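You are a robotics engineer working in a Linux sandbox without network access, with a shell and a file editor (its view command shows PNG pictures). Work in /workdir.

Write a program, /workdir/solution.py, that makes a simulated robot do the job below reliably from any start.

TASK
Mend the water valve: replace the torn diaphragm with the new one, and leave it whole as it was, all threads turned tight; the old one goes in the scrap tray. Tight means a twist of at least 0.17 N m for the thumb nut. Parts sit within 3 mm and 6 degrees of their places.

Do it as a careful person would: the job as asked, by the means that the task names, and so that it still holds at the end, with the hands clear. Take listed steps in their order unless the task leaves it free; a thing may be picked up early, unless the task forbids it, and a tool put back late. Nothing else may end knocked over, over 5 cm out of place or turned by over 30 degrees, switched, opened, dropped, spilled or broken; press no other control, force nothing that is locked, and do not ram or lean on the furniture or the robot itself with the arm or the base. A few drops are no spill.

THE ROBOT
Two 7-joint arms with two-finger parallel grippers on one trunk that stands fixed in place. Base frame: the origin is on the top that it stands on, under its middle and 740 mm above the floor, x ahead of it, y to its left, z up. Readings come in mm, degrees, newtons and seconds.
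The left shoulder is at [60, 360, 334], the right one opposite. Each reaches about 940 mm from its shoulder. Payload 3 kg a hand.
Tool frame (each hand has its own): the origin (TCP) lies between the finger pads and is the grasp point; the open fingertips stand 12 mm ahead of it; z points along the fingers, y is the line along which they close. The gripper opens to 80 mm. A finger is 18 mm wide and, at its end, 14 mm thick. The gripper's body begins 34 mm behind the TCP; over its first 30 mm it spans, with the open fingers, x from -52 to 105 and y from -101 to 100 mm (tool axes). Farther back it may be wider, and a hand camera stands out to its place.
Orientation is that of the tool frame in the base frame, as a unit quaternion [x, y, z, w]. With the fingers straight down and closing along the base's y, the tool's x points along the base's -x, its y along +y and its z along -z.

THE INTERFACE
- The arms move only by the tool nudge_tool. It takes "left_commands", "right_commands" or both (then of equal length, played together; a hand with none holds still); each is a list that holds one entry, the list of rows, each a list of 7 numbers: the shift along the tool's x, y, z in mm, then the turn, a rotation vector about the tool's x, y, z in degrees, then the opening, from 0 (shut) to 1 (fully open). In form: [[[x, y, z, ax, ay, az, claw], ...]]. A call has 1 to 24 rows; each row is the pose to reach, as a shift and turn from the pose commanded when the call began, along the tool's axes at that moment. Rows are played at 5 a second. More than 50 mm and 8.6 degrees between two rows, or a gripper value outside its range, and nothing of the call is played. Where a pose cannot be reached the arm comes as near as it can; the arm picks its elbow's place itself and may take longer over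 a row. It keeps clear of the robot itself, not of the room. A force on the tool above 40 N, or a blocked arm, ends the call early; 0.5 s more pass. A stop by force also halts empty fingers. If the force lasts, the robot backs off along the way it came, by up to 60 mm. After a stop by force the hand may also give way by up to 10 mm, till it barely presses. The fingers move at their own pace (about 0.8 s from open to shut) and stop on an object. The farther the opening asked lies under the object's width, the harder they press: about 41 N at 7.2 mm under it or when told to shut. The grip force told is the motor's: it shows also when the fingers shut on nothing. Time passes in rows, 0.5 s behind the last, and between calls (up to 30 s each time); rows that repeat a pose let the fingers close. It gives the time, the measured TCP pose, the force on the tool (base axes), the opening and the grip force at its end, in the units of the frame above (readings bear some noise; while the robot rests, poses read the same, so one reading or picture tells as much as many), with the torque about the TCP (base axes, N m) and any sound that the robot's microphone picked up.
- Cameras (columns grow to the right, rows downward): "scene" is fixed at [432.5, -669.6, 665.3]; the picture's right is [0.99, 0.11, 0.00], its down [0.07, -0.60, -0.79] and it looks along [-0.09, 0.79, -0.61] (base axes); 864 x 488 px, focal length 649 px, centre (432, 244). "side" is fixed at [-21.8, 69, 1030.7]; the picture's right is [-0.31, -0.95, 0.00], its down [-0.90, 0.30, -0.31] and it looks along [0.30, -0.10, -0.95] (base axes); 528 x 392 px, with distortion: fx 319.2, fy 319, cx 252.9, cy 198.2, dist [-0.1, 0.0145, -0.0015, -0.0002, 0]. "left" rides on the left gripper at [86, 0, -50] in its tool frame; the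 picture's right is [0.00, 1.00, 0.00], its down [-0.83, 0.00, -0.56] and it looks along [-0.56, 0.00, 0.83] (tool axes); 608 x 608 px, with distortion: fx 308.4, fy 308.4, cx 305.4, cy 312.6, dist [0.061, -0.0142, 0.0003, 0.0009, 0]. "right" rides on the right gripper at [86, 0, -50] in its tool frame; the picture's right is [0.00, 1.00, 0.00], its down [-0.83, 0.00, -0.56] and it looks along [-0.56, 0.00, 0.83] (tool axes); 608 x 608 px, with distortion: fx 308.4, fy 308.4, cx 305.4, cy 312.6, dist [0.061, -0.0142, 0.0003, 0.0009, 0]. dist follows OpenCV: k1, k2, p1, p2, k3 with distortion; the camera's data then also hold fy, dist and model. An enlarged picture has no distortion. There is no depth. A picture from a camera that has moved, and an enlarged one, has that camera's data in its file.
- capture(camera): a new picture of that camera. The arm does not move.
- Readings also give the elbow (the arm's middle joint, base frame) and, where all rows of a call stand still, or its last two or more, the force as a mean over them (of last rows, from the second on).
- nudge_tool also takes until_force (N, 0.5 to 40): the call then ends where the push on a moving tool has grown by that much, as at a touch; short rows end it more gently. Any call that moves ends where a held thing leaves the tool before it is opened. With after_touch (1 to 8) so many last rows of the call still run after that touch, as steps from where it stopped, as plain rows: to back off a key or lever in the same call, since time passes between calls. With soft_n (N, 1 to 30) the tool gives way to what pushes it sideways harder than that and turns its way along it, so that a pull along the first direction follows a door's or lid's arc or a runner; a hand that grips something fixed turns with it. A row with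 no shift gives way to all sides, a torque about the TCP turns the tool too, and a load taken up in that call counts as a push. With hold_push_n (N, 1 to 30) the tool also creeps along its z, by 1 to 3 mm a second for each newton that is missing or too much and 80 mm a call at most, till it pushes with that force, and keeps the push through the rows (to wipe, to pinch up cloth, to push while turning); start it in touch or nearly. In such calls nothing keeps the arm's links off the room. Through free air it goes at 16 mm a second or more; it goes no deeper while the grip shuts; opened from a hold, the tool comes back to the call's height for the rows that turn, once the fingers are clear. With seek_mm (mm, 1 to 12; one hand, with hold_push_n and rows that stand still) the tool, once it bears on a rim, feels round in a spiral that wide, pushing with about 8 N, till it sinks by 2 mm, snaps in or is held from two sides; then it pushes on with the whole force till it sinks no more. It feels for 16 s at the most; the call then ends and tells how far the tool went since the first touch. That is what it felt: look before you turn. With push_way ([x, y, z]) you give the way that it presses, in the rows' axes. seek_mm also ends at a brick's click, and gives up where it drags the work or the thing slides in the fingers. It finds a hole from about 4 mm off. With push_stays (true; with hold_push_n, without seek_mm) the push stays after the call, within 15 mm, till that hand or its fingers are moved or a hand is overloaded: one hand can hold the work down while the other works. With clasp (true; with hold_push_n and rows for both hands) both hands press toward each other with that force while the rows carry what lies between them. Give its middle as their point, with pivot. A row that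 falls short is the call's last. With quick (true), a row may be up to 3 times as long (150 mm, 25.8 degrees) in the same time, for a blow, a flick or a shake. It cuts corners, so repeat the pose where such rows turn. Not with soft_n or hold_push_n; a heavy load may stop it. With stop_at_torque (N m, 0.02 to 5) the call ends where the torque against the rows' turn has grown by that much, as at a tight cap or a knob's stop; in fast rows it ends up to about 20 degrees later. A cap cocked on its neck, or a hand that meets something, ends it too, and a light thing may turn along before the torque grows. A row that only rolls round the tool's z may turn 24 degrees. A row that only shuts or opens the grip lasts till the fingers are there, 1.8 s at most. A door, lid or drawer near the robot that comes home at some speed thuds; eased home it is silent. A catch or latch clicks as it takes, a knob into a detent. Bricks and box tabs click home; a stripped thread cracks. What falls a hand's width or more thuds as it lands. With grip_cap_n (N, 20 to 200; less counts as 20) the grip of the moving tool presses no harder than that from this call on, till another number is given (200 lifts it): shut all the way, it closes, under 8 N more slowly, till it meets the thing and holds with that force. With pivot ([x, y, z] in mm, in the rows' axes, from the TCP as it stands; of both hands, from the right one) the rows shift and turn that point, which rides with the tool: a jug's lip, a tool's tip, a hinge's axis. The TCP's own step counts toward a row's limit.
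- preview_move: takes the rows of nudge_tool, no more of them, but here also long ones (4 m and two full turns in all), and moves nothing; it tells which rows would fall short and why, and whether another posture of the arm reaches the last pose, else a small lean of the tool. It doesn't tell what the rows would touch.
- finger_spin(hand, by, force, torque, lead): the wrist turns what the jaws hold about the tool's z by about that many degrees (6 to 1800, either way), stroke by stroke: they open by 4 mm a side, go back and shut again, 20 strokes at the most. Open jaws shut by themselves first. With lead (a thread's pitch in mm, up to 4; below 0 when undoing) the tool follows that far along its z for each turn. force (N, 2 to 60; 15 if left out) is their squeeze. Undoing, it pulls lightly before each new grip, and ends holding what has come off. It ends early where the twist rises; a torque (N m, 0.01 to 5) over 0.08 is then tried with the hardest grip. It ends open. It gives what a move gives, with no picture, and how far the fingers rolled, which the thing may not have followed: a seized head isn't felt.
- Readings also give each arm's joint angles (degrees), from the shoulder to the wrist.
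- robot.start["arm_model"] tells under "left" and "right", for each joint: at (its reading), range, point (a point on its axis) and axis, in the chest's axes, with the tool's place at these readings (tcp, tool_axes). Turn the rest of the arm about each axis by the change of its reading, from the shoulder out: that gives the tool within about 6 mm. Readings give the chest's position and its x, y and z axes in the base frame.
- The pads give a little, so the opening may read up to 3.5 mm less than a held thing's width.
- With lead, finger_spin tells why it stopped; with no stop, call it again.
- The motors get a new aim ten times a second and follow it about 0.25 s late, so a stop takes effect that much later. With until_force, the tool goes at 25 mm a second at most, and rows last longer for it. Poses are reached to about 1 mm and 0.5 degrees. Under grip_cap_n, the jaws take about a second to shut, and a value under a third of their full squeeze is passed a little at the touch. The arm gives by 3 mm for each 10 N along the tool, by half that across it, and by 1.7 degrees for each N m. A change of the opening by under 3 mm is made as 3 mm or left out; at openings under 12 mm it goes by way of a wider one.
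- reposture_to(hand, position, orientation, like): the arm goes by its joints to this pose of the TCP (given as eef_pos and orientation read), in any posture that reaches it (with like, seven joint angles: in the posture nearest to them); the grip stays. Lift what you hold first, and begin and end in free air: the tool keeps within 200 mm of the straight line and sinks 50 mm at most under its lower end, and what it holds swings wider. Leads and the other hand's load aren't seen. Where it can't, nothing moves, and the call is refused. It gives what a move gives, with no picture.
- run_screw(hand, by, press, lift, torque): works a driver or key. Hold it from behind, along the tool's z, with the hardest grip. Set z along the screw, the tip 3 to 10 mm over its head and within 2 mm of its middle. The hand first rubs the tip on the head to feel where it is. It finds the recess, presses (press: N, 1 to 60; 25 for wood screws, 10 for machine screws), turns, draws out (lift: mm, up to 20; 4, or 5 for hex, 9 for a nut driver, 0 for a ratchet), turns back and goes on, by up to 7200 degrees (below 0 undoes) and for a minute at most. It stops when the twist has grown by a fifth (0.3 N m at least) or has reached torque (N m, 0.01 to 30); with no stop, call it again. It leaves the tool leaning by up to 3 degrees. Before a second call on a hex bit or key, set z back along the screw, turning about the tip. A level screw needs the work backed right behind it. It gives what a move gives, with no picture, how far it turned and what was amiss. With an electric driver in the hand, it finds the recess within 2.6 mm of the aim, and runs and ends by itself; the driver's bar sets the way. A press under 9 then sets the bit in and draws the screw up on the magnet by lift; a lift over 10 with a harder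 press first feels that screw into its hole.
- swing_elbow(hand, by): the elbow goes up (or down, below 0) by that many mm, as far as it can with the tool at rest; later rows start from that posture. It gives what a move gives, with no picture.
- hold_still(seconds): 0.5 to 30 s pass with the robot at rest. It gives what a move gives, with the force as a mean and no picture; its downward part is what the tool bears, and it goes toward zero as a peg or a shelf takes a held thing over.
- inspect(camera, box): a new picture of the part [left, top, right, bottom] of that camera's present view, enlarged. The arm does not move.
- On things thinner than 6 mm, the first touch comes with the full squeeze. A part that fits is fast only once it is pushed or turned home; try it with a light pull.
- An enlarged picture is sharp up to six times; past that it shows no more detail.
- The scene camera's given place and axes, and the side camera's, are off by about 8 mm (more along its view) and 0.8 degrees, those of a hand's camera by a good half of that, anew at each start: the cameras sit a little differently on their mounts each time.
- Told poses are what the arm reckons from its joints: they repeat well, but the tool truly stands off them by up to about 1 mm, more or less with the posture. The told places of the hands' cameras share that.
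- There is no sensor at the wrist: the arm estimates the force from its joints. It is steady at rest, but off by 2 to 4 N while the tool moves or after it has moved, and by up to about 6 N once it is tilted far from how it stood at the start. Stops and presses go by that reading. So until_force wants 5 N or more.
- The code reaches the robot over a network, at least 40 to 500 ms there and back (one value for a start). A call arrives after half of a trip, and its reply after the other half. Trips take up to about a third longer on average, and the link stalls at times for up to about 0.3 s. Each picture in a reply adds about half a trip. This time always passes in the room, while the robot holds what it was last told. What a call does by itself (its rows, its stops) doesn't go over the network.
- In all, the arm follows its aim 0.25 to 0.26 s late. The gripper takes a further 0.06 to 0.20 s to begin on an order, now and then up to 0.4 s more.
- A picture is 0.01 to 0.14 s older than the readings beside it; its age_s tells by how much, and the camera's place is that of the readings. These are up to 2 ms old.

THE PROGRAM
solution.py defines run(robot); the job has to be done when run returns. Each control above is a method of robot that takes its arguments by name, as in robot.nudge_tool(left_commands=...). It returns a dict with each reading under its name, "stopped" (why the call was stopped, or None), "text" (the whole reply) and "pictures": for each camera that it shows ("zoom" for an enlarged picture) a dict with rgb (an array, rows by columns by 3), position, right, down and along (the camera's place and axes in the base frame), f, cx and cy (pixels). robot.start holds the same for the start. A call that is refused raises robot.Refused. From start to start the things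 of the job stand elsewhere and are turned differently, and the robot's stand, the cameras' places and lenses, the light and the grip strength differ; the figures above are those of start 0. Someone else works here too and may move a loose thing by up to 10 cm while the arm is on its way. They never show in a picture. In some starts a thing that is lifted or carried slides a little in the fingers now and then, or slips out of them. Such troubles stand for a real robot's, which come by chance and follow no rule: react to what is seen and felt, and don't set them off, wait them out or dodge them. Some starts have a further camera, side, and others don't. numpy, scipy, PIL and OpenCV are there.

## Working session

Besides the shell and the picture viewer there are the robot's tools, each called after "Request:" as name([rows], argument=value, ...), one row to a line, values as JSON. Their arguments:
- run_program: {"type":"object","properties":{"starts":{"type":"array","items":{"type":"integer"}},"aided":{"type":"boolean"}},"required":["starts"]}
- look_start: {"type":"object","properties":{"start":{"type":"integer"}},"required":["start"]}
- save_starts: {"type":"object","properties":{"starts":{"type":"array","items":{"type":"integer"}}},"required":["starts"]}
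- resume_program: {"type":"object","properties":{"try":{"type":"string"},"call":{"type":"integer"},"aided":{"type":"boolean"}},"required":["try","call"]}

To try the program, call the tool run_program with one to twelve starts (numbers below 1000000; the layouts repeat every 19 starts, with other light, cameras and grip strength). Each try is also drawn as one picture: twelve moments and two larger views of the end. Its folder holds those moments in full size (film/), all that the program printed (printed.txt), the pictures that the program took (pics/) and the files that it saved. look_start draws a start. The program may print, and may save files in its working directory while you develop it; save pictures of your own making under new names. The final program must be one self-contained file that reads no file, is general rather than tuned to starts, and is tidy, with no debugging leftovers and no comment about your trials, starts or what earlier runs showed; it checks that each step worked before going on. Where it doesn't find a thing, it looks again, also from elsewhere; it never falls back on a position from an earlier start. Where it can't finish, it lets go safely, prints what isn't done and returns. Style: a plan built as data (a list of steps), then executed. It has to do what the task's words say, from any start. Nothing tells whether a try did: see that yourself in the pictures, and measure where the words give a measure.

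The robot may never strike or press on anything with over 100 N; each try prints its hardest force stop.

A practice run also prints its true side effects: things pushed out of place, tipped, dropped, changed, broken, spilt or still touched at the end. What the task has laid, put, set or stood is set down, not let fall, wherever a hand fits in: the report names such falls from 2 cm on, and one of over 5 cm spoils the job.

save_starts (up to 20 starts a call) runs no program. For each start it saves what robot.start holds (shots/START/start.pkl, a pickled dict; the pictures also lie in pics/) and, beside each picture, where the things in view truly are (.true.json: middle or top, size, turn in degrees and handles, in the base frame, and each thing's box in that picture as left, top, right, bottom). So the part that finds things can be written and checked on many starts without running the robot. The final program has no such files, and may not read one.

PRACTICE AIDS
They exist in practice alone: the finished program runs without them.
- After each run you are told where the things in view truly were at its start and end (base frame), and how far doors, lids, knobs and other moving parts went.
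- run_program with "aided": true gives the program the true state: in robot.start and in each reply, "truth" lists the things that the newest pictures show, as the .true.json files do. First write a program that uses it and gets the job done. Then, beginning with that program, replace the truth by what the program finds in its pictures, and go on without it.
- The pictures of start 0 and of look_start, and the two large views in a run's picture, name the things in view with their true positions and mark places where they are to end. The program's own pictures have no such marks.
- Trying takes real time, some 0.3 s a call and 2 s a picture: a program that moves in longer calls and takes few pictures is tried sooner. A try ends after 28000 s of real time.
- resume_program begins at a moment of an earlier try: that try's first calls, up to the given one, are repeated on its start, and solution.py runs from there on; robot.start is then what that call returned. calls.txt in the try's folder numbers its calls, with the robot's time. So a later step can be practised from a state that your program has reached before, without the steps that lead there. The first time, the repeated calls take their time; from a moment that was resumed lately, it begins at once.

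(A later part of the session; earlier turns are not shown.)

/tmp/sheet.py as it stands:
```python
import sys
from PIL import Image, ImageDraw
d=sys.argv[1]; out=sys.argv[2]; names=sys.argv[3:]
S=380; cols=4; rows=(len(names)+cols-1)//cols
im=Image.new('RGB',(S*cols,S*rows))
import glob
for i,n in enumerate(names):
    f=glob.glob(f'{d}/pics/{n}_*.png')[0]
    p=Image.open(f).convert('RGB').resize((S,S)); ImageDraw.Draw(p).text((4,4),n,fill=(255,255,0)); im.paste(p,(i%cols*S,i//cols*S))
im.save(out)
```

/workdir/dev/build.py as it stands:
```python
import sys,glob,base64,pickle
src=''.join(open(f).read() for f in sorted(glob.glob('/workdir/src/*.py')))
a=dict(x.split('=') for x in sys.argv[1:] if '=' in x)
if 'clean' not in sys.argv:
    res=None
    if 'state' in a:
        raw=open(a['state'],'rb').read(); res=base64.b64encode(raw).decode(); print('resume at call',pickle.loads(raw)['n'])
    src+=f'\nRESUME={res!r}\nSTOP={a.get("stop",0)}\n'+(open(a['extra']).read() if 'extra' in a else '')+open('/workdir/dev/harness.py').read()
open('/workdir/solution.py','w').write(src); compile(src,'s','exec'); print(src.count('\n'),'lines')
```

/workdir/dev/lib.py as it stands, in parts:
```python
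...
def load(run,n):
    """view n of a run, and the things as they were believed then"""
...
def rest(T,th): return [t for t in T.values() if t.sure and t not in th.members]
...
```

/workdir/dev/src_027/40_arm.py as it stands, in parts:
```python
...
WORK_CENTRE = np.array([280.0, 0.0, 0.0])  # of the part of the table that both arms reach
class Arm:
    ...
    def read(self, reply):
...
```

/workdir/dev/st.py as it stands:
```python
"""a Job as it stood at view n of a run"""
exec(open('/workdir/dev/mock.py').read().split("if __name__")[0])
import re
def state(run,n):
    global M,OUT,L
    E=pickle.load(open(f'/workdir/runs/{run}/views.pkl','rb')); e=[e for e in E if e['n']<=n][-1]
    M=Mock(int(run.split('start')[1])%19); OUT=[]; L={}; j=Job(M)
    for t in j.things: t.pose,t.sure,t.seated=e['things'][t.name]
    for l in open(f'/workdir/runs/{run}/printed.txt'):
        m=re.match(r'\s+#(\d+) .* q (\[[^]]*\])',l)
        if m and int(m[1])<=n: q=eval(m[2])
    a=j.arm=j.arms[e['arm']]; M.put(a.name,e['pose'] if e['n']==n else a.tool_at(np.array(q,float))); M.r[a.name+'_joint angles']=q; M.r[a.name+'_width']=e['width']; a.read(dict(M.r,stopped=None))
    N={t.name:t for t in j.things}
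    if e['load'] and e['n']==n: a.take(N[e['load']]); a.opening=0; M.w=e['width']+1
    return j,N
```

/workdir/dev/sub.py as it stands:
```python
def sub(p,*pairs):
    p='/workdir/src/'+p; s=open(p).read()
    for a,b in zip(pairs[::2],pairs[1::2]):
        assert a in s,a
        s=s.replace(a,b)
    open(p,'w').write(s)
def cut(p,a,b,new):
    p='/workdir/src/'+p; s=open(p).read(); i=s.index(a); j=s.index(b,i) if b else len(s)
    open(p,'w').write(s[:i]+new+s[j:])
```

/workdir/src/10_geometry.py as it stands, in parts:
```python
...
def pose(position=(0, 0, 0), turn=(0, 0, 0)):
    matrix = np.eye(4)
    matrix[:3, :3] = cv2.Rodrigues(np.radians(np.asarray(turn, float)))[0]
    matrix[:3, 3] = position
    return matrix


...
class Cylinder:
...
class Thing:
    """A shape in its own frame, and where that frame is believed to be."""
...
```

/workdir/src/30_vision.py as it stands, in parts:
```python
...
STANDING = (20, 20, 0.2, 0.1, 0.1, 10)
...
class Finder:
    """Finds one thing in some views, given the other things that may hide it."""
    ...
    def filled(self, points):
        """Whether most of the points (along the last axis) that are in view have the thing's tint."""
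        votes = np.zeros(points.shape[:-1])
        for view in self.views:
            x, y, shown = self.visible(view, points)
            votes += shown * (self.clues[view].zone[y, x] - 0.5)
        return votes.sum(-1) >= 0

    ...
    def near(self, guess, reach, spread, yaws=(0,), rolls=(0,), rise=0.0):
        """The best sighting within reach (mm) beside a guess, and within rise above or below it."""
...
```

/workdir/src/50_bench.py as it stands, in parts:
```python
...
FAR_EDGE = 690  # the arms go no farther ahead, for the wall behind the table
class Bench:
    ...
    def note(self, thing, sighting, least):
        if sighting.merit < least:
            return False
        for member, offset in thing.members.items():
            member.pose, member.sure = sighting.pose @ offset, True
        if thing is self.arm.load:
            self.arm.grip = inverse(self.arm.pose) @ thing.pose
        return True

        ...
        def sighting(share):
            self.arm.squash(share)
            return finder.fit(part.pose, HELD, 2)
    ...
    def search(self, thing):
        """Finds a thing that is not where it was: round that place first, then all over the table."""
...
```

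```bash
cd /workdir && ls runs/019_start114 runs/019_start114/pics 2>&1 | head -8; cat > dev/sv3.py <<'E'
exec(open('/workdir/dev/lib.py').read())
import re,os
cv2.setNumThreads(1)
for d in sorted(sum((glob.glob(f'/workdir/runs/{r}_start*') for r in sys.argv[1:]),[])):
    run=os.path.basename(d)
    if not os.path.exists(d+'/views.pkl'): continue
    txt=open(d+'/printed.txt').read()
    L=pickle.load(open(d+'/views.pkl','rb'))
    n=int(re.search(r'see#(\d+) scrap tray',txt)[1])
    v,T=load(run,n); ns=[x['n'] for x in L if not x['zoom'] and 30<x['n']<=n][-3:]
    nxt=[x for x in L if x['n']>n and x['zoom']][0]
    for k in ('leaflet','scrap tray','new diaphragm'): T[k].pose,T[k].sure,_=nxt['things'][k]
    V=[load(run,k)[0] for k in ns]; out=[]
    for k in ('scrap tray','new diaphragm'):
        th=T[k]; hide=Thing('x',[Cylinder(th.radius+15,0,40)],pose=th.pose)
        s=Finder(th,V,rest(T,th)+[hide]).near(pose(WORK_CENTRE),420,STANDING,th.yaws)
        true=re.search(r'see#\d+ '+k+r'.*merit ([\d.]+)',txt)[1]
        out.append(f'{k}: true {true} false {s.merit:.2f} {np.round(s.pose[:2,3])} |')
    print(run,*out,flush=True)
E
(OMP_NUM_THREADS=1 timeout 560 python dev/sv3.py 022 023 > /tmp/o1 &  OMP_NUM_THREADS=1 timeout 560 python dev/sv3.py 025 026 > /tmp/o2; wait); cat /tmp/o1 /tmp/o2
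```

```text
ls: cannot access 'runs/019_start114/pics': No such file or directory
runs/019_start114:
calls.txt
film.png
printed.txt
solution.py
state0.pkl
state1.pkl
022_start145 scrap tray: true 0.96 false 0.00 [268.  -9.] | new diaphragm: true 0.86 false 0.19 [ 269. -103.] |
022_start151 scrap tray: true 0.80 false 0.00 [280.   1.] | new diaphragm: true 0.82 false 0.16 [251. -70.] |
022_start159 scrap tray: true 0.96 false 0.00 [280.  -8.] | new diaphragm: true 0.83 false 0.16 [ 252. -138.] |
022_start161 scrap tray: true 0.97 false 0.00 [280.   0.] | new diaphragm: true 0.82 false 0.16 [252. -90.] |
022_start170 scrap tray: true 0.97 false 0.00 [280.   1.] | new diaphragm: true 0.79 false 0.14 [ 267. -117.] |
022_start171 scrap tray: true 0.98 false 0.00 [280.  -0.] | new diaphragm: true 0.86 false 0.19 [ 703. -238.] |
022_start172 scrap tray: true 0.98 false 0.00 [280.   0.] | new diaphragm: true 0.84 false 0.20 [252.  48.] |
022_start173 scrap tray: true 0.98 false 0.00 [268.   7.] | new diaphragm: true 0.82 false 0.21 [252.  -3.] |
022_start174 scrap tray: true 0.98 false 0.00 [268.   0.] | new diaphragm: true 0.85 false 0.25 [268.  48.] |
022_start175 scrap tray: true 0.98 false 0.00 [268.  -0.] | new diaphragm: true 0.80 false 0.27 [314.  47.] |
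022_start176 scrap tray: true 0.98 false 0.00 [280.   8.] | new diaphragm: true 0.79 false 0.22 [ 698. -289.] |
023_start177 scrap tray: true 0.96 false 0.00 [269.   0.] | new diaphragm: true 0.85 false 0.20 [252. -95.] |
023_start178 scrap tray: true 0.96 false 0.00 [267.  -7.] | new diaphragm: true 0.90 false 0.19 [252. -75.] |
023_start179 scrap tray: true 0.98 false 0.00 [280.  -5.] | new diaphragm: true 0.77 false 0.23 [267.  48.] |
023_start180 scrap tray: true 0.97 false 0.00 [280.   0.] | new diaphragm: true 0.84 false 0.15 [252. -76.] |
023_start181 scrap tray: true 0.97 false 0.00 [280.  -1.] | new diaphragm: true 0.88 false 0.19 [252. -53.] |
023_start182 scrap tray: true 0.91 false 0.70 [701. 423.] | new diaphragm: true 0.78 false 0.25 [ 700. -295.] |
023_start183 scrap tray: true 0.96 false 0.00 [268.  -8.] | new diaphragm: true 0.87 false 0.18 [252. -76.] |
023_start184 scrap tray: true 0.78 false 0.00 [268.  -0.] | new diaphragm: true 0.85 false 0.17 [315.  27.] |
023_start185 scrap tray: true 0.92 false 0.00 [280.   0.] | new diaphragm: true 0.80 false 0.18 [251. -92.] |
023_start186 scrap tray: true 0.97 false 0.00 [280.  -9.] | new diaphragm: true 0.92 false 0.15 [ 250. -108.] |
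023_start187 scrap tray: true 0.97 false 0.00 [280.   0.] | new diaphragm: true 0.88 false 0.12 [ 278. -118.] |
023_start188 scrap tray: true 0.97 false 0.00 [280.  -8.] | new diaphragm: true 0.87 false 0.11 [ 281. -167.] |
025_start189 scrap tray: true 0.97 false 0.00 [280.   0.] | new diaphragm: true 0.85 false 0.12 [ 257. -117.] |
025_start190 scrap tray: true 0.98 false 0.00 [280.  -0.] | new diaphragm: true 0.81 false 0.22 [ 704. -221.] |
025_start191 scrap tray: true 0.98 false 0.00 [280.  -5.] | new diaphragm: true 0.88 false 0.29 [314.  46.] |
025_start192 scrap tray: true 0.98 false 0.00 [280.   7.] | new diaphragm: true 0.81 false 0.13 [282.  -4.] |
025_start193 scrap tray: true 0.98 false 0.00 [280.   0.] | new diaphragm: true 0.71 false 0.23 [251.  46.] |
025_start194 scrap tray: true 0.98 false 0.00 [280.   1.] | new diaphragm: true 0.77 false 0.18 [270. 175.] |
025_start195 scrap tray: true 0.98 false 0.00 [280.   0.] | new diaphragm: true 0.88 false 0.04 [269. 141.] |
025_start196 scrap tray: true 0.96 false 0.00 [268.  -0.] | new diaphragm: true 0.89 false 0.18 [ 252. -174.] |
025_start197 scrap tray: true 0.96 false 0.00 [280.  -9.] | new diaphragm: true 0.93 false 0.16 [ 252. -108.] |
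025_start198 scrap tray: true 0.98 false 0.00 [280.  -2.] | new diaphragm: true 0.76 false 0.21 [268. 155.] |
025_start199 scrap tray: true 0.97 false 0.00 [280.   1.] | new diaphragm: true 0.84 false 0.21 [314. -41.] |
025_start200 scrap tray: true 0.97 false 0.00 [280.   1.] | new diaphragm: true 0.90 false 0.12 [ 263. -117.] |
026_start201 scrap tray: true 0.97 false 0.59 [ 704. -360.] | new diaphragm: true 0.80 false 0.22 [ 700. -346.] |
026_start202 scrap tray: true 0.97 false 0.00 [269.  -8.] | new diaphragm: true 0.86 false 0.21 [ 269. -107.] |
026_start203 scrap tray: true 0.81 false 0.00 [280.  -2.] | new diaphragm: true 0.81 false 0.19 [ 252. -102.] |
026_start204 scrap tray: true 0.92 false 0.00 [280.  -1.] | new diaphragm: true 0.75 false 0.19 [267. -77.] |
026_start205 scrap tray: true 0.94 false 0.00 [280.   1.] | new diaphragm: true 0.83 false 0.17 [ 266. -104.] |
026_start206 scrap tray: true 0.97 false 0.00 [280.   2.] | new diaphragm: true 0.83 false 0.21 [315. -39.] |
026_start207 scrap tray: true 0.97 false 0.00 [280.  -8.] | new diaphragm: true 0.88 false 0.20 [ 268. -103.] |
026_start208 scrap tray: true 0.97 false 0.00 [280.   0.] | new diaphragm: true 0.81 false 0.15 [252. -76.] |
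026_start209 scrap tray: true 0.98 false 0.00 [280.  -0.] | new diaphragm: true 0.79 false 0.12 [ 697. -314.] |
026_start210 scrap tray: true 0.98 false 0.00 [280.  -5.] | new diaphragm: true 0.83 false 0.23 [268.  47.] |
026_start211 scrap tray: true 0.98 false 0.00 [268.   9.] | new diaphragm: true 0.78 false 0.20 [267. -27.] |
026_start212 scrap tray: true 0.98 false 0.00 [280.   0.] | new diaphragm: true 0.75 false 0.19 [251.  46.] |
```

```bash
cd /workdir && cat > dev/e.py <<'E'
from sub import *
sub('30_vision.py','Whether most of the points (along the last axis) that are in view have','Whether two thirds of the points in view (along the last axis) have',
 '(self.clues[view].zone[y, x] - 0.5)','(self.clues[view].zone[y, x] - 2 / 3)')
sub('50_bench.py','''        if sighting.merit < least:
''','''        if sighting.merit < least or sighting.pose[0, 3] > FAR_EDGE:
''')
E
cd dev && python e.py && cd .. && python dev/sv.py && grep -h "leaflet" runs/*/printed.txt | grep "see#" | sed 's/.*leaflet: \[ *//' | awk '{print int($1)}' | sort -n | tail -3
(OMP_NUM_THREADS=1 timeout 560 python dev/sv2.py 022 023 025 026 > /tmp/o1 &  OMP_NUM_THREADS=1 timeout 560 python dev/sv3.py 023 026 > /tmp/o2; wait); grep -vc xxx /tmp/o1; grep -v "d0.0 | fill.*d0.0 | fill.*d0.0" /tmp/o1; grep -v "false 0.00" /tmp/o2
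```

```text
misfit 0.1628739365599488 [-2.44 -2.16 -5.19] [0.11 0.21 0.16]
leaflet [549.37 -54.57  -0.84] [  -0.39    0.24 -101.81] sup 1.00 view 0.76
0.9954819277108434
scrap tray [ 262.15 -253.25    0.04] [ -0.02   0.01 113.84] sup 0.88 view 0.91
0.8828828828828829
true [ 262.4  -253.25    0.03] [ -0.01   0.01 113.3 ] sup 0.96 view 0.92
0.9553571428571429
new diaphragm [279.07 279.06  -0.  ] [-0. -0.  0.] sup 0.79 view 0.99
0.7919463087248322
629
629
643
47
022_start175 0.98->0.95 d0.6 | fill 0.96 0.98->0.98 d0.0 | fill 0.93 0.97->0.97 d0.0 |
023_start179 0.98->0.98 d0.0 |
025_start189 0.97->0.96 d0.4 | fill 0.96 0.98->0.98 d0.0 | fill 0.93 0.98->0.98 d0.0 |
026_start201 0.97->0.97 d0.6 | fill 0.98 0.98->0.98 d0.0 | fill 0.97 0.99->0.99 d0.0 |
```

```bash
cd /workdir && cat > dev/e.py <<'E'
from sub import *
sub('50_bench.py','''        if sighting.merit < least or sighting.pose[0, 3] > FAR_EDGE:
''','''        if sighting.merit < least:
''')
E
cd dev && python e.py && cd .. && diff -r dev/src_027 src; python dev/build.py clean; df -h /workdir | tail -1
```

```text
diff -r dev/src_027/10_geometry.py src/10_geometry.py
199c199
<     plain: bool = False                          # only its silhouette is looked for
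---
>     plain: bool = False                          # only its silhouette, filled with its tint, is looked for
diff -r dev/src_027/30_vision.py src/30_vision.py
92c92,93
<         return np.uint8((np.abs((hue - middle + 180) % 360 - 180) <= spread) & (least <= saturation) & (saturation <= most))
---
>         off_hue = np.abs((hue - middle + 180) % 360 - 180)
>         return np.uint8((off_hue <= spread) & (least <= saturation) & (saturation <= most))
151a153,160
>     def filled(self, points):
>         """Whether two thirds of the points in view (along the last axis) have the thing's tint."""
>         votes = np.zeros(points.shape[:-1])
>         for view in self.views:
>             x, y, shown = self.visible(view, points)
>             votes += shown * (self.clues[view].zone[y, x] - 2 / 3)
>         return votes.sum(-1) >= 0
> 
186a196,197
>         if self.thing.plain:
>             total *= self.filled(centres[:, None])
249,251c260,262
<                 levers = np.radians(points - at[:3, 3])
<                 shifts = [0 * points + axis for axis in at[:3, :3].T] + [np.cross(axis, levers) for axis in at[:3, :3].T]
<                 slopes = ((view.project(points + 0.1 * np.array(shifts))[0] - view.project(points)[0]) * normals).sum(2) * 10
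---
>                 axes, levers = at[:3, :3].T, np.radians(points - at[:3, 3])
>                 shifts = np.array([0 * points + axis for axis in axes] + [np.cross(axis, levers) for axis in axes])
>                 slopes = ((view.project(points + 0.1 * shifts)[0] - view.project(points)[0]) * normals).sum(2) * 10
258a270,271
>         if self.thing.plain and not self.filled(apply(at, self.thing.skin)):
>             return Sighting(at)
295,296c308,313
<                 sightings += [self.fit(spun, ANYHOW, step / 2) for spun in self.rank(apply(at, [part.middle]), spins, step / 2, 1)]
<         return max(sightings, key=lambda seen: seen.evidence * (clearance(apply(seen.pose, part.skin), self.others).min() > -5))
---
>                 sightings += [self.fit(spun, ANYHOW, step / 2)
>                               for spun in self.rank(apply(at, [part.middle]), spins, step / 2, 1)]
> 
>         def weight(seen):
>             return seen.evidence * (clearance(apply(seen.pose, part.skin), self.others).min() > -5)
>         return max(sightings, key=weight)
diff -r dev/src_027/50_bench.py src/50_bench.py
107c107,108
<             if all(self.trunk.distance(apply(step, PALM)).min() > 4 for step in track) and arm.can_follow(track, beyond):
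---
>             clear = all(self.trunk.distance(apply(step, PALM)).min() > 4 for step in track)
>             if clear and arm.can_follow(track, beyond):
135c136,137
<         return self.arm.view(apply(thing.pose, thing.middle), min(thing.radius, 65 if isinstance(thing, Group) else 90) + 10)
---
>         radius = min(thing.radius, 65 if isinstance(thing, Group) else 90) + 10
>         return self.arm.view(apply(thing.pose, thing.middle), radius)
177c179,180
<         finder = self.finder(thing, [self.arm.view(point, reach + thing.radius) for _ in self.lookouts(place, height, yaws)])
---
>         views = [self.arm.view(point, reach + thing.radius) for _ in self.lookouts(place, height, yaws)]
>         finder = self.finder(thing, views)
diff -r dev/src_027/60_job.py src/60_job.py
230c230,231
<             return length(place - part.centre) + 4 * max(0, stretch) + 2 * max(0, cramp) + 1000 * (taker.ease(place) < 15)
---
>             out_of_reach = taker.ease(place) < 15
>             return length(place - part.centre) + 4 * max(0, stretch) + 2 * max(0, cramp) + 1000 * out_of_reach
236c237,238
<                 places = places[thing.distance(places[:, None] + footprint).min(1) > (32 if thing in self.parts else 18)]
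---
>                 berth = 32 if thing in self.parts else 18
>                 places = places[thing.distance(places[:, None] + footprint).min(1) > berth]
1725 lines
/dev/vda        252G  4.6G   77G   6% /
```

Request:
run_program(starts=[225,226,227,228,229,230,231,232,233,234,235,236])

```text
start 225: the program ran to its end; ended at 992 s after 527 calls; force stops 0; side effects: none; picture: runs/028_start225/film.png
truly, at the start (base frame, mm): new diaphragm middle [271.0, 179.0, 8.0], turned -108.0 degrees; push plate middle [280.0, -1.0, 70.0], turned -90.0 degrees; valve cover middle [280.0, -1.0, 65.0], turned -90.0 degrees; thumb nut middle [280.0, 51.0, 67.0], turned -90.0 degrees; thumb nut middle [280.0, -53.0, 66.0], turned -90.0 degrees; cal scrap top [378.0, -268.0, 4.0], turned -106.0 degrees; leaflet middle [590.0, 104.0, 133.0], turned -97.0 degrees; scrap tray middle [378.0, -268.0, 11.0], turned -106.0 degrees
truly, at the end (base frame, mm): new diaphragm middle [279.0, 2.0, 50.0], turned -108.0 degrees; push plate middle [279.0, 3.0, 70.0], turned -90.0 degrees; valve cover middle [280.0, 2.0, 65.0], turned -90.0 degrees; thumb nut middle [280.0, 54.0, 66.0], turned -116.0 degrees; thumb nut middle [279.0, -50.0, 67.0], turned -176.0 degrees; torn diaphragm middle [379.0, -268.0, 12.0], turned -90.0 degrees; cal scrap top [378.0, -269.0, 4.0], turned -106.0 degrees
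The valve is mended.

start 226: the program ran to its end; ended at 975 s after 504 calls; force stops 0; side effects: none; picture: runs/028_start226/film.png
truly, at the start (base frame, mm): new diaphragm middle [103.0, -23.0, 8.0], turned 102.0 degrees; valve cover middle [280.0, -51.0, 65.0], turned -90.0 degrees; thumb nut middle [280.0, 1.0, 67.0], turned -90.0 degrees; thumb nut middle [280.0, -103.0, 66.0], turned -90.0 degrees; cal scrap top [376.0, -255.0, 4.0], turned -74.0 degrees; scrap tray middle [376.0, -255.0, 11.0], turned -74.0 degrees; leaflet middle [466.0, 61.0, 133.0], turned -86.0 degrees; water valve body middle [280.0, -50.0, 35.0], turned -90.0 degrees
truly, at the end (base frame, mm): new diaphragm middle [280.0, -51.0, 50.0], turned 72.0 degrees; push plate middle [280.0, -51.0, 70.0], turned -77.0 degrees; valve cover middle [280.0, -52.0, 65.0], turned -90.0 degrees; thumb nut middle [280.0, 1.0, 67.0], turned 170.0 degrees; thumb nut middle [280.0, -103.0, 66.0], turned -166.0 degrees; torn diaphragm middle [378.0, -255.0, 12.0], turned -88.0 degrees; cal scrap top [376.0, -256.0, 4.0], turned -74.0 degrees
The valve is mended.

start 227: the program ran to its end; ended at 1568 s after 874 calls; force stops 0; side effects: none; picture: runs/028_start227/film.png
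truly, at the start (base frame, mm): new diaphragm middle [241.0, 277.0, 8.0], turned 133.0 degrees; valve cover middle [280.0, -1.0, 65.0], turned -90.0 degrees; thumb nut middle [280.0, 51.0, 67.0], turned -90.0 degrees; thumb nut middle [280.0, -53.0, 66.0], turned -90.0 degrees; cal scrap top [235.0, -288.0, 4.0], turned -84.0 degrees; leaflet middle [483.0, -76.0, 133.0], turned -99.0 degrees; water valve body middle [280.0, 0.0, 35.0], turned -90.0 degrees
truly, at the end (base frame, mm): new diaphragm middle [280.0, -1.0, 50.0], turned 135.0 degrees; push plate middle [280.0, -1.0, 70.0], turned -90.0 degrees; valve cover middle [279.0, -1.0, 65.0], turned -90.0 degrees; thumb nut middle [280.0, 51.0, 67.0], turned -89.0 degrees; thumb nut middle [280.0, -53.0, 66.0], turned 179.0 degrees; torn diaphragm middle [237.0, -283.0, 12.0], turned -84.0 degrees; cal scrap top [236.0, -288.0, 4.0], turned -84.0 degrees
fit push plate: the push plate is not where it was
fit second nut: the second nut slipped out of the fingers
fit second nut: the second nut does not stand upright yet
fit second nut: the second nut does not stand upright yet
fit second nut: the second nut does not stand upright yet
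The valve is mended.

start 228: the program ran to its end; ended at 919 s after 565 calls; force stops 0; side effects: none; picture: runs/028_start228/film.png
truly, at the start (base frame, mm): new diaphragm middle [151.0, 239.0, 8.0], turned 88.0 degrees; push plate middle [230.0, 49.0, 70.0], turned -90.0 degrees; valve cover middle [230.0, 49.0, 65.0], turned -90.0 degrees; thumb nut middle [230.0, 101.0, 67.0], turned -90.0 degrees; thumb nut middle [230.0, -3.0, 66.0], turned -90.0 degrees; cal scrap top [247.0, -142.0, 4.0], turned -85.0 degrees; leaflet middle [501.0, 68.0, 133.0], turned -79.0 degrees
truly, at the end (base frame, mm): new diaphragm middle [231.0, 49.0, 50.0], turned 132.0 degrees; push plate middle [231.0, 49.0, 70.0], turned -90.0 degrees; valve cover middle [231.0, 49.0, 65.0], turned -91.0 degrees; thumb nut middle [230.0, 101.0, 67.0], turned -127.0 degrees; thumb nut middle [230.0, -3.0, 66.0], turned -121.0 degrees; torn diaphragm middle [246.0, -142.0, 12.0], turned -84.0 degrees; cal scrap top [247.0, -142.0, 4.0], turned -85.0 degrees
The valve is mended.

start 229: the program ran to its end; ended at 1005 s after 507 calls; force stops 0; side effects: none; picture: runs/028_start229/film.png
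truly, at the start (base frame, mm): new diaphragm middle [113.0, 212.0, 8.0], turned -49.0 degrees; push plate middle [280.0, 99.0, 70.0], turned -90.0 degrees; valve cover middle [280.0, 99.0, 65.0], turned -90.0 degrees; thumb nut middle [280.0, 151.0, 67.0], turned -90.0 degrees; thumb nut middle [280.0, 47.0, 66.0], turned -90.0 degrees; cal scrap top [220.0, -168.0, 4.0], turned -115.0 degrees; leaflet middle [589.0, 101.0, 133.0], turned -73.0 degrees
truly, at the end (base frame, mm): new diaphragm middle [281.0, 99.0, 50.0], turned 24.0 degrees; push plate middle [281.0, 99.0, 70.0], turned -90.0 degrees; valve cover middle [281.0, 99.0, 65.0], turned -90.0 degrees; thumb nut middle [280.0, 150.0, 67.0], turned 131.0 degrees; thumb nut middle [280.0, 47.0, 66.0], turned -122.0 degrees; torn diaphragm middle [220.0, -168.0, 12.0], turned -84.0 degrees; cal scrap top [220.0, -168.0, 4.0], turned -115.0 degrees
The valve is mended.

start 230: the program ran to its end; ended at 957 s after 514 calls; force stops 0; side effects: none; picture: runs/028_start230/film.png
truly, at the start (base frame, mm): new diaphragm middle [233.0, 245.0, 8.0], turned -116.0 degrees; push plate middle [280.0, 49.0, 70.0], turned -90.0 degrees; valve cover middle [280.0, 49.0, 65.0], turned -90.0 degrees; thumb nut middle [280.0, 101.0, 67.0], turned -90.0 degrees; thumb nut middle [280.0, -3.0, 66.0], turned -90.0 degrees; cal scrap top [239.0, -185.0, 4.0], turned -77.0 degrees; leaflet middle [592.0, -71.0, 133.0], turned -81.0 degrees
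truly, at the end (base frame, mm): new diaphragm middle [281.0, 51.0, 50.0], turned -116.0 degrees; push plate middle [281.0, 51.0, 70.0], turned -90.0 degrees; valve cover middle [280.0, 51.0, 65.0], turned -90.0 degrees; thumb nut middle [280.0, 103.0, 66.0], turned -110.0 degrees; thumb nut middle [280.0, -1.0, 67.0], turned -102.0 degrees; torn diaphragm middle [240.0, -185.0, 12.0], turned -92.0 degrees; cal scrap top [240.0, -185.0, 4.0], turned -77.0 degrees
The valve is mended.

start 231: the program ran to its end; ended at 927 s after 513 calls; force stops 0; side effects: none; picture: runs/028_start231/film.png
truly, at the start (base frame, mm): new diaphragm middle [245.0, 291.0, 8.0], turned -10.0 degrees; valve cover middle [280.0, 99.0, 65.0], turned -90.0 degrees; thumb nut middle [280.0, 151.0, 67.0], turned -90.0 degrees; thumb nut middle [280.0, 47.0, 66.0], turned -90.0 degrees; cal scrap top [195.0, -171.0, 4.0], turned -128.0 degrees; leaflet middle [553.0, 19.0, 133.0], turned -75.0 degrees; water valve body middle [280.0, 100.0, 35.0], turned -90.0 degrees
truly, at the end (base frame, mm): new diaphragm middle [280.0, 99.0, 50.0], turned -10.0 degrees; push plate middle [280.0, 98.0, 70.0], turned -103.0 degrees; valve cover middle [280.0, 99.0, 65.0], turned -91.0 degrees; thumb nut middle [280.0, 151.0, 67.0], turned 130.0 degrees; thumb nut middle [280.0, 47.0, 66.0], turned -123.0 degrees; torn diaphragm middle [196.0, -171.0, 12.0], turned -83.0 degrees; cal scrap top [196.0, -172.0, 4.0], turned -128.0 degrees
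The valve is mended.

start 232: the program ran to its end; ended at 1169 s after 659 calls; force stops 0; side effects: none; picture: runs/028_start232/film.png
truly, at the start (base frame, mm): new diaphragm middle [289.0, 294.0, 8.0], turned -56.0 degrees; valve cover middle [280.0, 99.0, 65.0], turned -90.0 degrees; thumb nut middle [280.0, 151.0, 67.0], turned -90.0 degrees; thumb nut middle [280.0, 47.0, 66.0], turned -90.0 degrees; cal scrap top [168.0, -157.0, 4.0], turned -89.0 degrees; leaflet middle [507.0, 222.0, 133.0], turned -93.0 degrees
truly, at the end (base frame, mm): new diaphragm middle [280.0, 99.0, 50.0], turned -56.0 degrees; push plate middle [280.0, 98.0, 70.0], turned -90.0 degrees; valve cover middle [280.0, 99.0, 65.0], turned -90.0 degrees; thumb nut middle [280.0, 150.0, 67.0], turned -67.0 degrees; thumb nut middle [280.0, 46.0, 66.0], turned -108.0 degrees; torn diaphragm middle [169.0, -157.0, 12.0], turned -94.0 degrees; cal scrap top [168.0, -157.0, 4.0], turned -89.0 degrees
set aside second nut: the second nut slipped out of the fingers
set aside second nut: the second nut does not stand upright yet
fit cover: the cover slipped out of the fingers
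The valve is mended.

start 233: the program ran to its end; ended at 474 s after 170 calls; force stops 0; side effects: none; picture: runs/028_start233/film.png
truly, at the start (base frame, mm): new diaphragm middle [135.0, 194.0, 8.0], turned -103.0 degrees; push plate middle [230.0, 49.0, 70.0], turned -90.0 degrees; valve cover middle [230.0, 49.0, 65.0], turned -90.0 degrees; thumb nut middle [230.0, 101.0, 67.0], turned -90.0 degrees; thumb nut middle [230.0, -3.0, 66.0], turned -90.0 degrees; cal scrap top [321.0, -196.0, 4.0], turned -117.0 degrees; leaflet middle [406.0, 162.0, 133.0], turned -89.0 degrees; scrap tray middle [321.0, -196.0, 11.0], turned -117.0 degrees
truly, at the end (base frame, mm): new diaphragm middle [135.0, 194.0, 8.0], turned -103.0 degrees; push plate middle [230.0, 51.0, 70.0], turned -90.0 degrees; valve cover middle [230.0, 51.0, 65.0], turned -90.0 degrees; thumb nut middle [206.0, 86.0, 18.0], turned -60.0 degrees; thumb nut middle [219.0, 180.0, 14.0], turned -143.0 degrees; cal scrap top [321.0, -196.0, 4.0], turned -117.0 degrees
set aside second nut: the second nut slipped out of the fingers
Stopped: there is no room to grip the second nut. Not done: set aside second nut; set aside cover; set aside push plate; scrap torn diaphragm; fit new diaphragm; fit push plate; fit cover; fit first nut; tighten first nut; fit second nut; tighten second nut; tighten first nut; check scrap torn diaphragm; withdraw.

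start 234: the program ran to its end; ended at 1113 s after 492 calls; force stops 0; side effects: none; picture: runs/028_start234/film.png
truly, at the start (base frame, mm): new diaphragm middle [377.0, 75.0, 8.0], turned 13.0 degrees; push plate middle [280.0, -101.0, 70.0], turned -90.0 degrees; valve cover middle [280.0, -101.0, 65.0], turned -90.0 degrees; thumb nut middle [280.0, -49.0, 67.0], turned -90.0 degrees; thumb nut middle [280.0, -153.0, 66.0], turned -90.0 degrees; cal scrap top [347.0, -333.0, 4.0], turned -87.0 degrees; leaflet middle [627.0, -137.0, 133.0], turned -92.0 degrees; scrap tray middle [347.0, -333.0, 11.0], turned -87.0 degrees
truly, at the end (base frame, mm): new diaphragm middle [280.0, -101.0, 50.0], turned -167.0 degrees; push plate middle [280.0, -102.0, 70.0], turned -91.0 degrees; valve cover middle [280.0, -101.0, 65.0], turned -90.0 degrees; thumb nut middle [280.0, -49.0, 67.0], turned 88.0 degrees; thumb nut middle [280.0, -153.0, 66.0], turned 97.0 degrees; torn diaphragm middle [347.0, -333.0, 12.0], turned -88.0 degrees; cal scrap top [347.0, -334.0, 4.0], turned -87.0 degrees
The valve is mended.

start 235: the program ran to its end; ended at 961 s after 535 calls; force stops 0; side effects: none; picture: runs/028_start235/film.png
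truly, at the start (base frame, mm): new diaphragm middle [375.0, 160.0, 8.0], turned -87.0 degrees; valve cover middle [280.0, -51.0, 65.0], turned -90.0 degrees; thumb nut middle [280.0, 1.0, 67.0], turned -90.0 degrees; thumb nut middle [280.0, -103.0, 66.0], turned -90.0 degrees; cal scrap top [250.0, -309.0, 4.0], turned -91.0 degrees; leaflet middle [563.0, -42.0, 133.0], turned -100.0 degrees; scrap tray middle [250.0, -309.0, 11.0], turned -91.0 degrees; water valve body middle [280.0, -50.0, 35.0], turned -90.0 degrees
truly, at the end (base frame, mm): new diaphragm middle [280.0, -51.0, 50.0], turned -84.0 degrees; push plate middle [280.0, -51.0, 70.0], turned -81.0 degrees; valve cover middle [280.0, -50.0, 65.0], turned -91.0 degrees; thumb nut middle [280.0, 1.0, 67.0], turned 170.0 degrees; thumb nut middle [280.0, -103.0, 66.0], turned 104.0 degrees; torn diaphragm middle [252.0, -310.0, 12.0], turned -90.0 degrees; cal scrap top [251.0, -310.0, 4.0], turned -91.0 degrees
The valve is mended.

start 236: the program ran to its end; ended at 1042 s after 508 calls; force stops 0; side effects: none; picture: runs/028_start236/film.png
truly, at the start (base frame, mm): new diaphragm middle [327.0, 279.0, 8.0], turned -45.0 degrees; push plate middle [280.0, 99.0, 70.0], turned -90.0 degrees; valve cover middle [280.0, 99.0, 65.0], turned -90.0 degrees; thumb nut middle [280.0, 151.0, 67.0], turned -90.0 degrees; thumb nut middle [280.0, 47.0, 66.0], turned -90.0 degrees; cal scrap top [182.0, -178.0, 4.0], turned -115.0 degrees; leaflet middle [603.0, 23.0, 133.0], turned -96.0 degrees; water valve body middle [280.0, 100.0, 35.0], turned -90.0 degrees
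truly, at the end (base frame, mm): new diaphragm middle [280.0, 102.0, 50.0], turned -45.0 degrees; push plate middle [280.0, 102.0, 70.0], turned -91.0 degrees; valve cover middle [279.0, 101.0, 65.0], turned -90.0 degrees; thumb nut middle [280.0, 153.0, 66.0], turned -106.0 degrees; thumb nut middle [280.0, 49.0, 67.0], turned 2.0 degrees; torn diaphragm middle [182.0, -179.0, 12.0], turned -85.0 degrees; cal scrap top [182.0, -179.0, 4.0], turned -115.0 degrees
The valve is mended.
```

```bash
cd /workdir; tail -45 runs/028_start233/calls.txt | tr '\n' ';'; ls runs/028_start233/pics | grep png | tail -12 | tr '\n' ' '; python /tmp/sheet.py runs/028_start233 pics/s233_a.png $(ls runs/028_start233/pics | grep png | tail -8 | cut -d_ -f1); cat dev/wedge.py; cat dev/mock.py
```

```text
126 314.2 s nudge_tool;127 318.0 s nudge_tool;128 319.4 s nudge_tool;129 321.2 s nudge_tool;130 322.7 s nudge_tool;131 324.5 s nudge_tool;132 324.9 s inspect;133 325.9 s inspect;134 326.8 s inspect;135 328.6 s preview_move;136 333.4 s nudge_tool;137 334.5 s nudge_tool;138 335.8 s nudge_tool;139 337.3 s nudge_tool;140 337.8 s preview_move;141 338.2 s preview_move;142 342.0 s nudge_tool;143 342.4 s inspect;144 343.1 s preview_move;145 347.8 s nudge_tool;146 348.2 s inspect;147 348.8 s preview_move;148 353.5 s nudge_tool;149 353.8 s inspect;150 364.1 s preview_move;151 364.4 s preview_move;152 366.9 s nudge_tool;153 367.3 s inspect;154 368.0 s preview_move;155 372.6 s nudge_tool;156 372.9 s inspect;157 373.6 s preview_move;158 378.4 s nudge_tool;159 378.8 s inspect;160 389.0 s preview_move;161 419.3 s preview_move;162 424.0 s nudge_tool;163 427.0 s reposture_to;164 430.1 s reposture_to;165 433.3 s reposture_to;166 436.1 s reposture_to;167 466.5 s preview_move;168 468.0 s nudge_tool;169 470.9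 s reposture_to;170 474.1 s reposture_to;126_zoom.png 131_zoom.png 132_zoom.png 166_zoom.png 167_zoom.png 168_zoom.png 178_zoom.png 181_zoom.png 185_zoom.png 189_zoom.png 193_zoom.png 196_zoom.png exec(open('/workdir/dev/st.py').read())
j,N=state('023_start179',153); nut=N['second nut']; nut.sure=True; nut.seated=False
B=grounded(j.body.pose)
def poses(n,seed=0):
    rng=np.random.default_rng(seed); out=[]
    while len(out)<n:
        tilt=rng.choice([75,83,90,90,0,180]); R=pose(turn=rng.uniform(0,360)*UP)@pose(turn=(tilt,0,0))
        at=pose(apply(B,(rng.uniform(0,42),rng.uniform(10,82),0)))@R@pose(-nut.middle)
        at=raised(at,7.6-apply(at,nut.skin)[:,2].min())
        if clearance(apply(at,nut.skin),j.others(nut)).min()>-1.6: out.append(at)
    return out
def room(tool,opening,margin,room=leeway,fm=1.5):
    tips, palm, others = apply(tool, finger_points(opening)), apply(tool, PALM), j.others(nut)
    return not (tips[:, 2].min() < 1.5 or palm[:, 2].min() < 5 or room(tips, others, fm) < 0 or room(palm, others, margin) < 0)
def first(choices,fm=1.5):
    for c in choices:
        if all(room(s,c.opening,4,fm=fm) for s in c.way_back()) and room(c.hover,c.opening,4,headroom,fm): return c
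def desc(at):
    c=apply(inverse(B)@at,nut.middle); return f'({c[0]:.0f},{c[1]:.0f}) tilt {tilt_of(at):.0f} head-> {np.degrees(np.arctan2(at[1,2],at[0,2])):.0f}'
if __name__=='__main__':
    P=poses(120)[int(sys.argv[1])::2]; bad=[]; k=[0,0,0]
    for at in P:
        nut.pose=at
        i=0 if first(j.choices(j.holds(nut),SLACK)) else 1 if first(j.choices(nut.pinches(),SLACK//2)) else 2
        k[i]+=1
        if i==2: bad.append(at); print(desc(at),flush=True)
    print(k); pickle.dump(bad,open(f'/workdir/dev/bad{sys.argv[1]}.pkl','wb'))
exec(open('/workdir/dev/lib.py').read())
def layout(s):
    d={}
    for f in glob.glob(f'/workdir/shots/{s}/pics/*.true.json'):
        for t in json.load(open(f))['things']: d[t['name']]=t
    return {'valve body':pose(d['valve cover']['centre'][:2]+[46.5]),'new diaphragm':pose(d['new diaphragm']['centre'][:2]+[0]),
      'scrap tray':pose(d['cal scrap']['top'][:2]+[0],(0,0,d['cal scrap']['yaw'])),'leaflet':pose(d['leaflet']['centre'][:2]+[0],(0,0,d['leaflet']['yaw']))}
class Mock:
    class Refused(Exception): pass
    def __init__(s,k):
        s.start=pickle.load(open(f'/workdir/shots/{k}/start.pkl','rb')); s.r=dict(s.start); s.k={h:Arm(s,h) for h in('left','right')}; s.rows=0; s.calls=0; s.w=24
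    def put(s,h,T):
        global JOINT_MARGINS
        m=JOINT_MARGINS; JOINT_MARGINS=m*0; q=s.k[h].posture(T); JOINT_MARGINS=m
        if q is None: print('   !! unreachable',h,ps(T))
        else: s.r[h+'_joint angles']=q
        s.k[h].pose=T; s.r[h+'_eef_pos']=T[:3,3]; s.r[h+'_orientation']=Rotation.from_matrix(T[:3,:3]).as_quat(); s.calls+=1
    def nudge_tool(s,left_commands=None,right_commands=None,**kw):
        h='left' if left_commands else 'right'; rows=np.array((left_commands or right_commands)[0]); assert len(rows)<=24,len(rows)
        P=[pose()]+[pose(r[:3],r[3:6]) for r in rows]
        for a,b in zip(P,P[1:]):
            d=inverse(a)@b; t=turn_of(d); assert length(d[:3,3])<50 and (length(t)<8.6 or length(t[:2])<.01 and abs(t[2])<24),(d,t)
        s.rows+=len(rows); s.put(h,s.k[h].pose@P[-1]); s.r[h+'_width']=max(rows[-1,6]*80,s.w-1); s.r['stopped']='t' if 'stop_at_torque' in kw else None
        return dict(s.r)
    def finger_spin(s,**kw): return dict(s.r,stopped='rose to the torque')
    def preview_move(s,**kw): return {'text':'every row is in reach'}
    def reposture_to(s,hand,position,orientation,like):
        s.put(hand,pose(position,Rotation.from_quat(orientation).as_rotvec(degrees=True))); s.rows+=12; return dict(s.r)
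import types
Arm.view=lambda a,*x:types.SimpleNamespace(pose=a.pose@a.mount,told=a.pose)
def find(j,thing,*a,**k):
    if not list(thing.members)[0].sure and thing.name in L: j.note(thing,Sighting(L.pop(thing.name)),0)
    elif isinstance(thing,Part) and thing is not j.arm.load:
        if thing.pose[2,3]<0: thing.pose=raised(thing.pose,8)
        elif length(j.offset(thing)[:2,3])<1 and j.offset(thing)[2,3]<thing.thread-2 and j.offset(thing)[2,3]>thing.thread-4: thing.pose=j.body.pose@pose(thing.seat+thing.thread*UP)
    return True
Bench.find=find; Bench.gauge=lambda j,p:None
g0=Job.grip
def grip(j,part,width):
    M.w=width

    g0(j,part,width)
Job.grip=grip
r0=Arm.roll
def roll(a,angle,*x):
    J_=JJ[0]
    d=min(J_.things[2].distance(apply(a.pose@pose(turn=t*UP),PALM)).min() for t in np.linspace(0,angle,15)) if J_.things[2].sure else min(LF.distance(apply(a.pose@pose(turn=t*UP),PALM)).min() for t in np.linspace(0,angle,15))
    D.append(d); return r0(a,angle,*x)
Arm.roll=roll
i0=Job.__init__
def init(j,r): i0(j,r); JJ[:]=[j]
Job.__init__=init; JJ=[]
a0=Job.approach
def approach(j,part,ch):
    t=time.time(); c=a0(j,part,ch)
    OUT.append(f"{part.name[:5]}:"+('NONE' if c is None else f"{j.arm.name[0]}({c.tool[0,3]:.0f},{c.tool[1,3]:.0f})y{yaw_of(c.tool@hand_down((0,0,0))):.0f}"+(f" LEAN{180-tilt_of(c.tool):.0f}" if tilt_of(c.tool)<178 else ''))+(f' SLOW{time.time()-t:.0f}' if time.time()-t>2 else ''))
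    return c
Job.approach=approach
if __name__=='__main__':
  for k in map(int,sys.argv[1:]):
    L=layout(k); M=Mock(k); OUT=[]; D=[]; LF=leaflet(); LF.pose=L['leaflet']; t=time.time(); run(M); print(k,'rows',M.rows,'calls',M.calls,'cpu %.0f gap %.0f'%(time.time()-t,min(D)),' '.join(OUT),flush=True)
```

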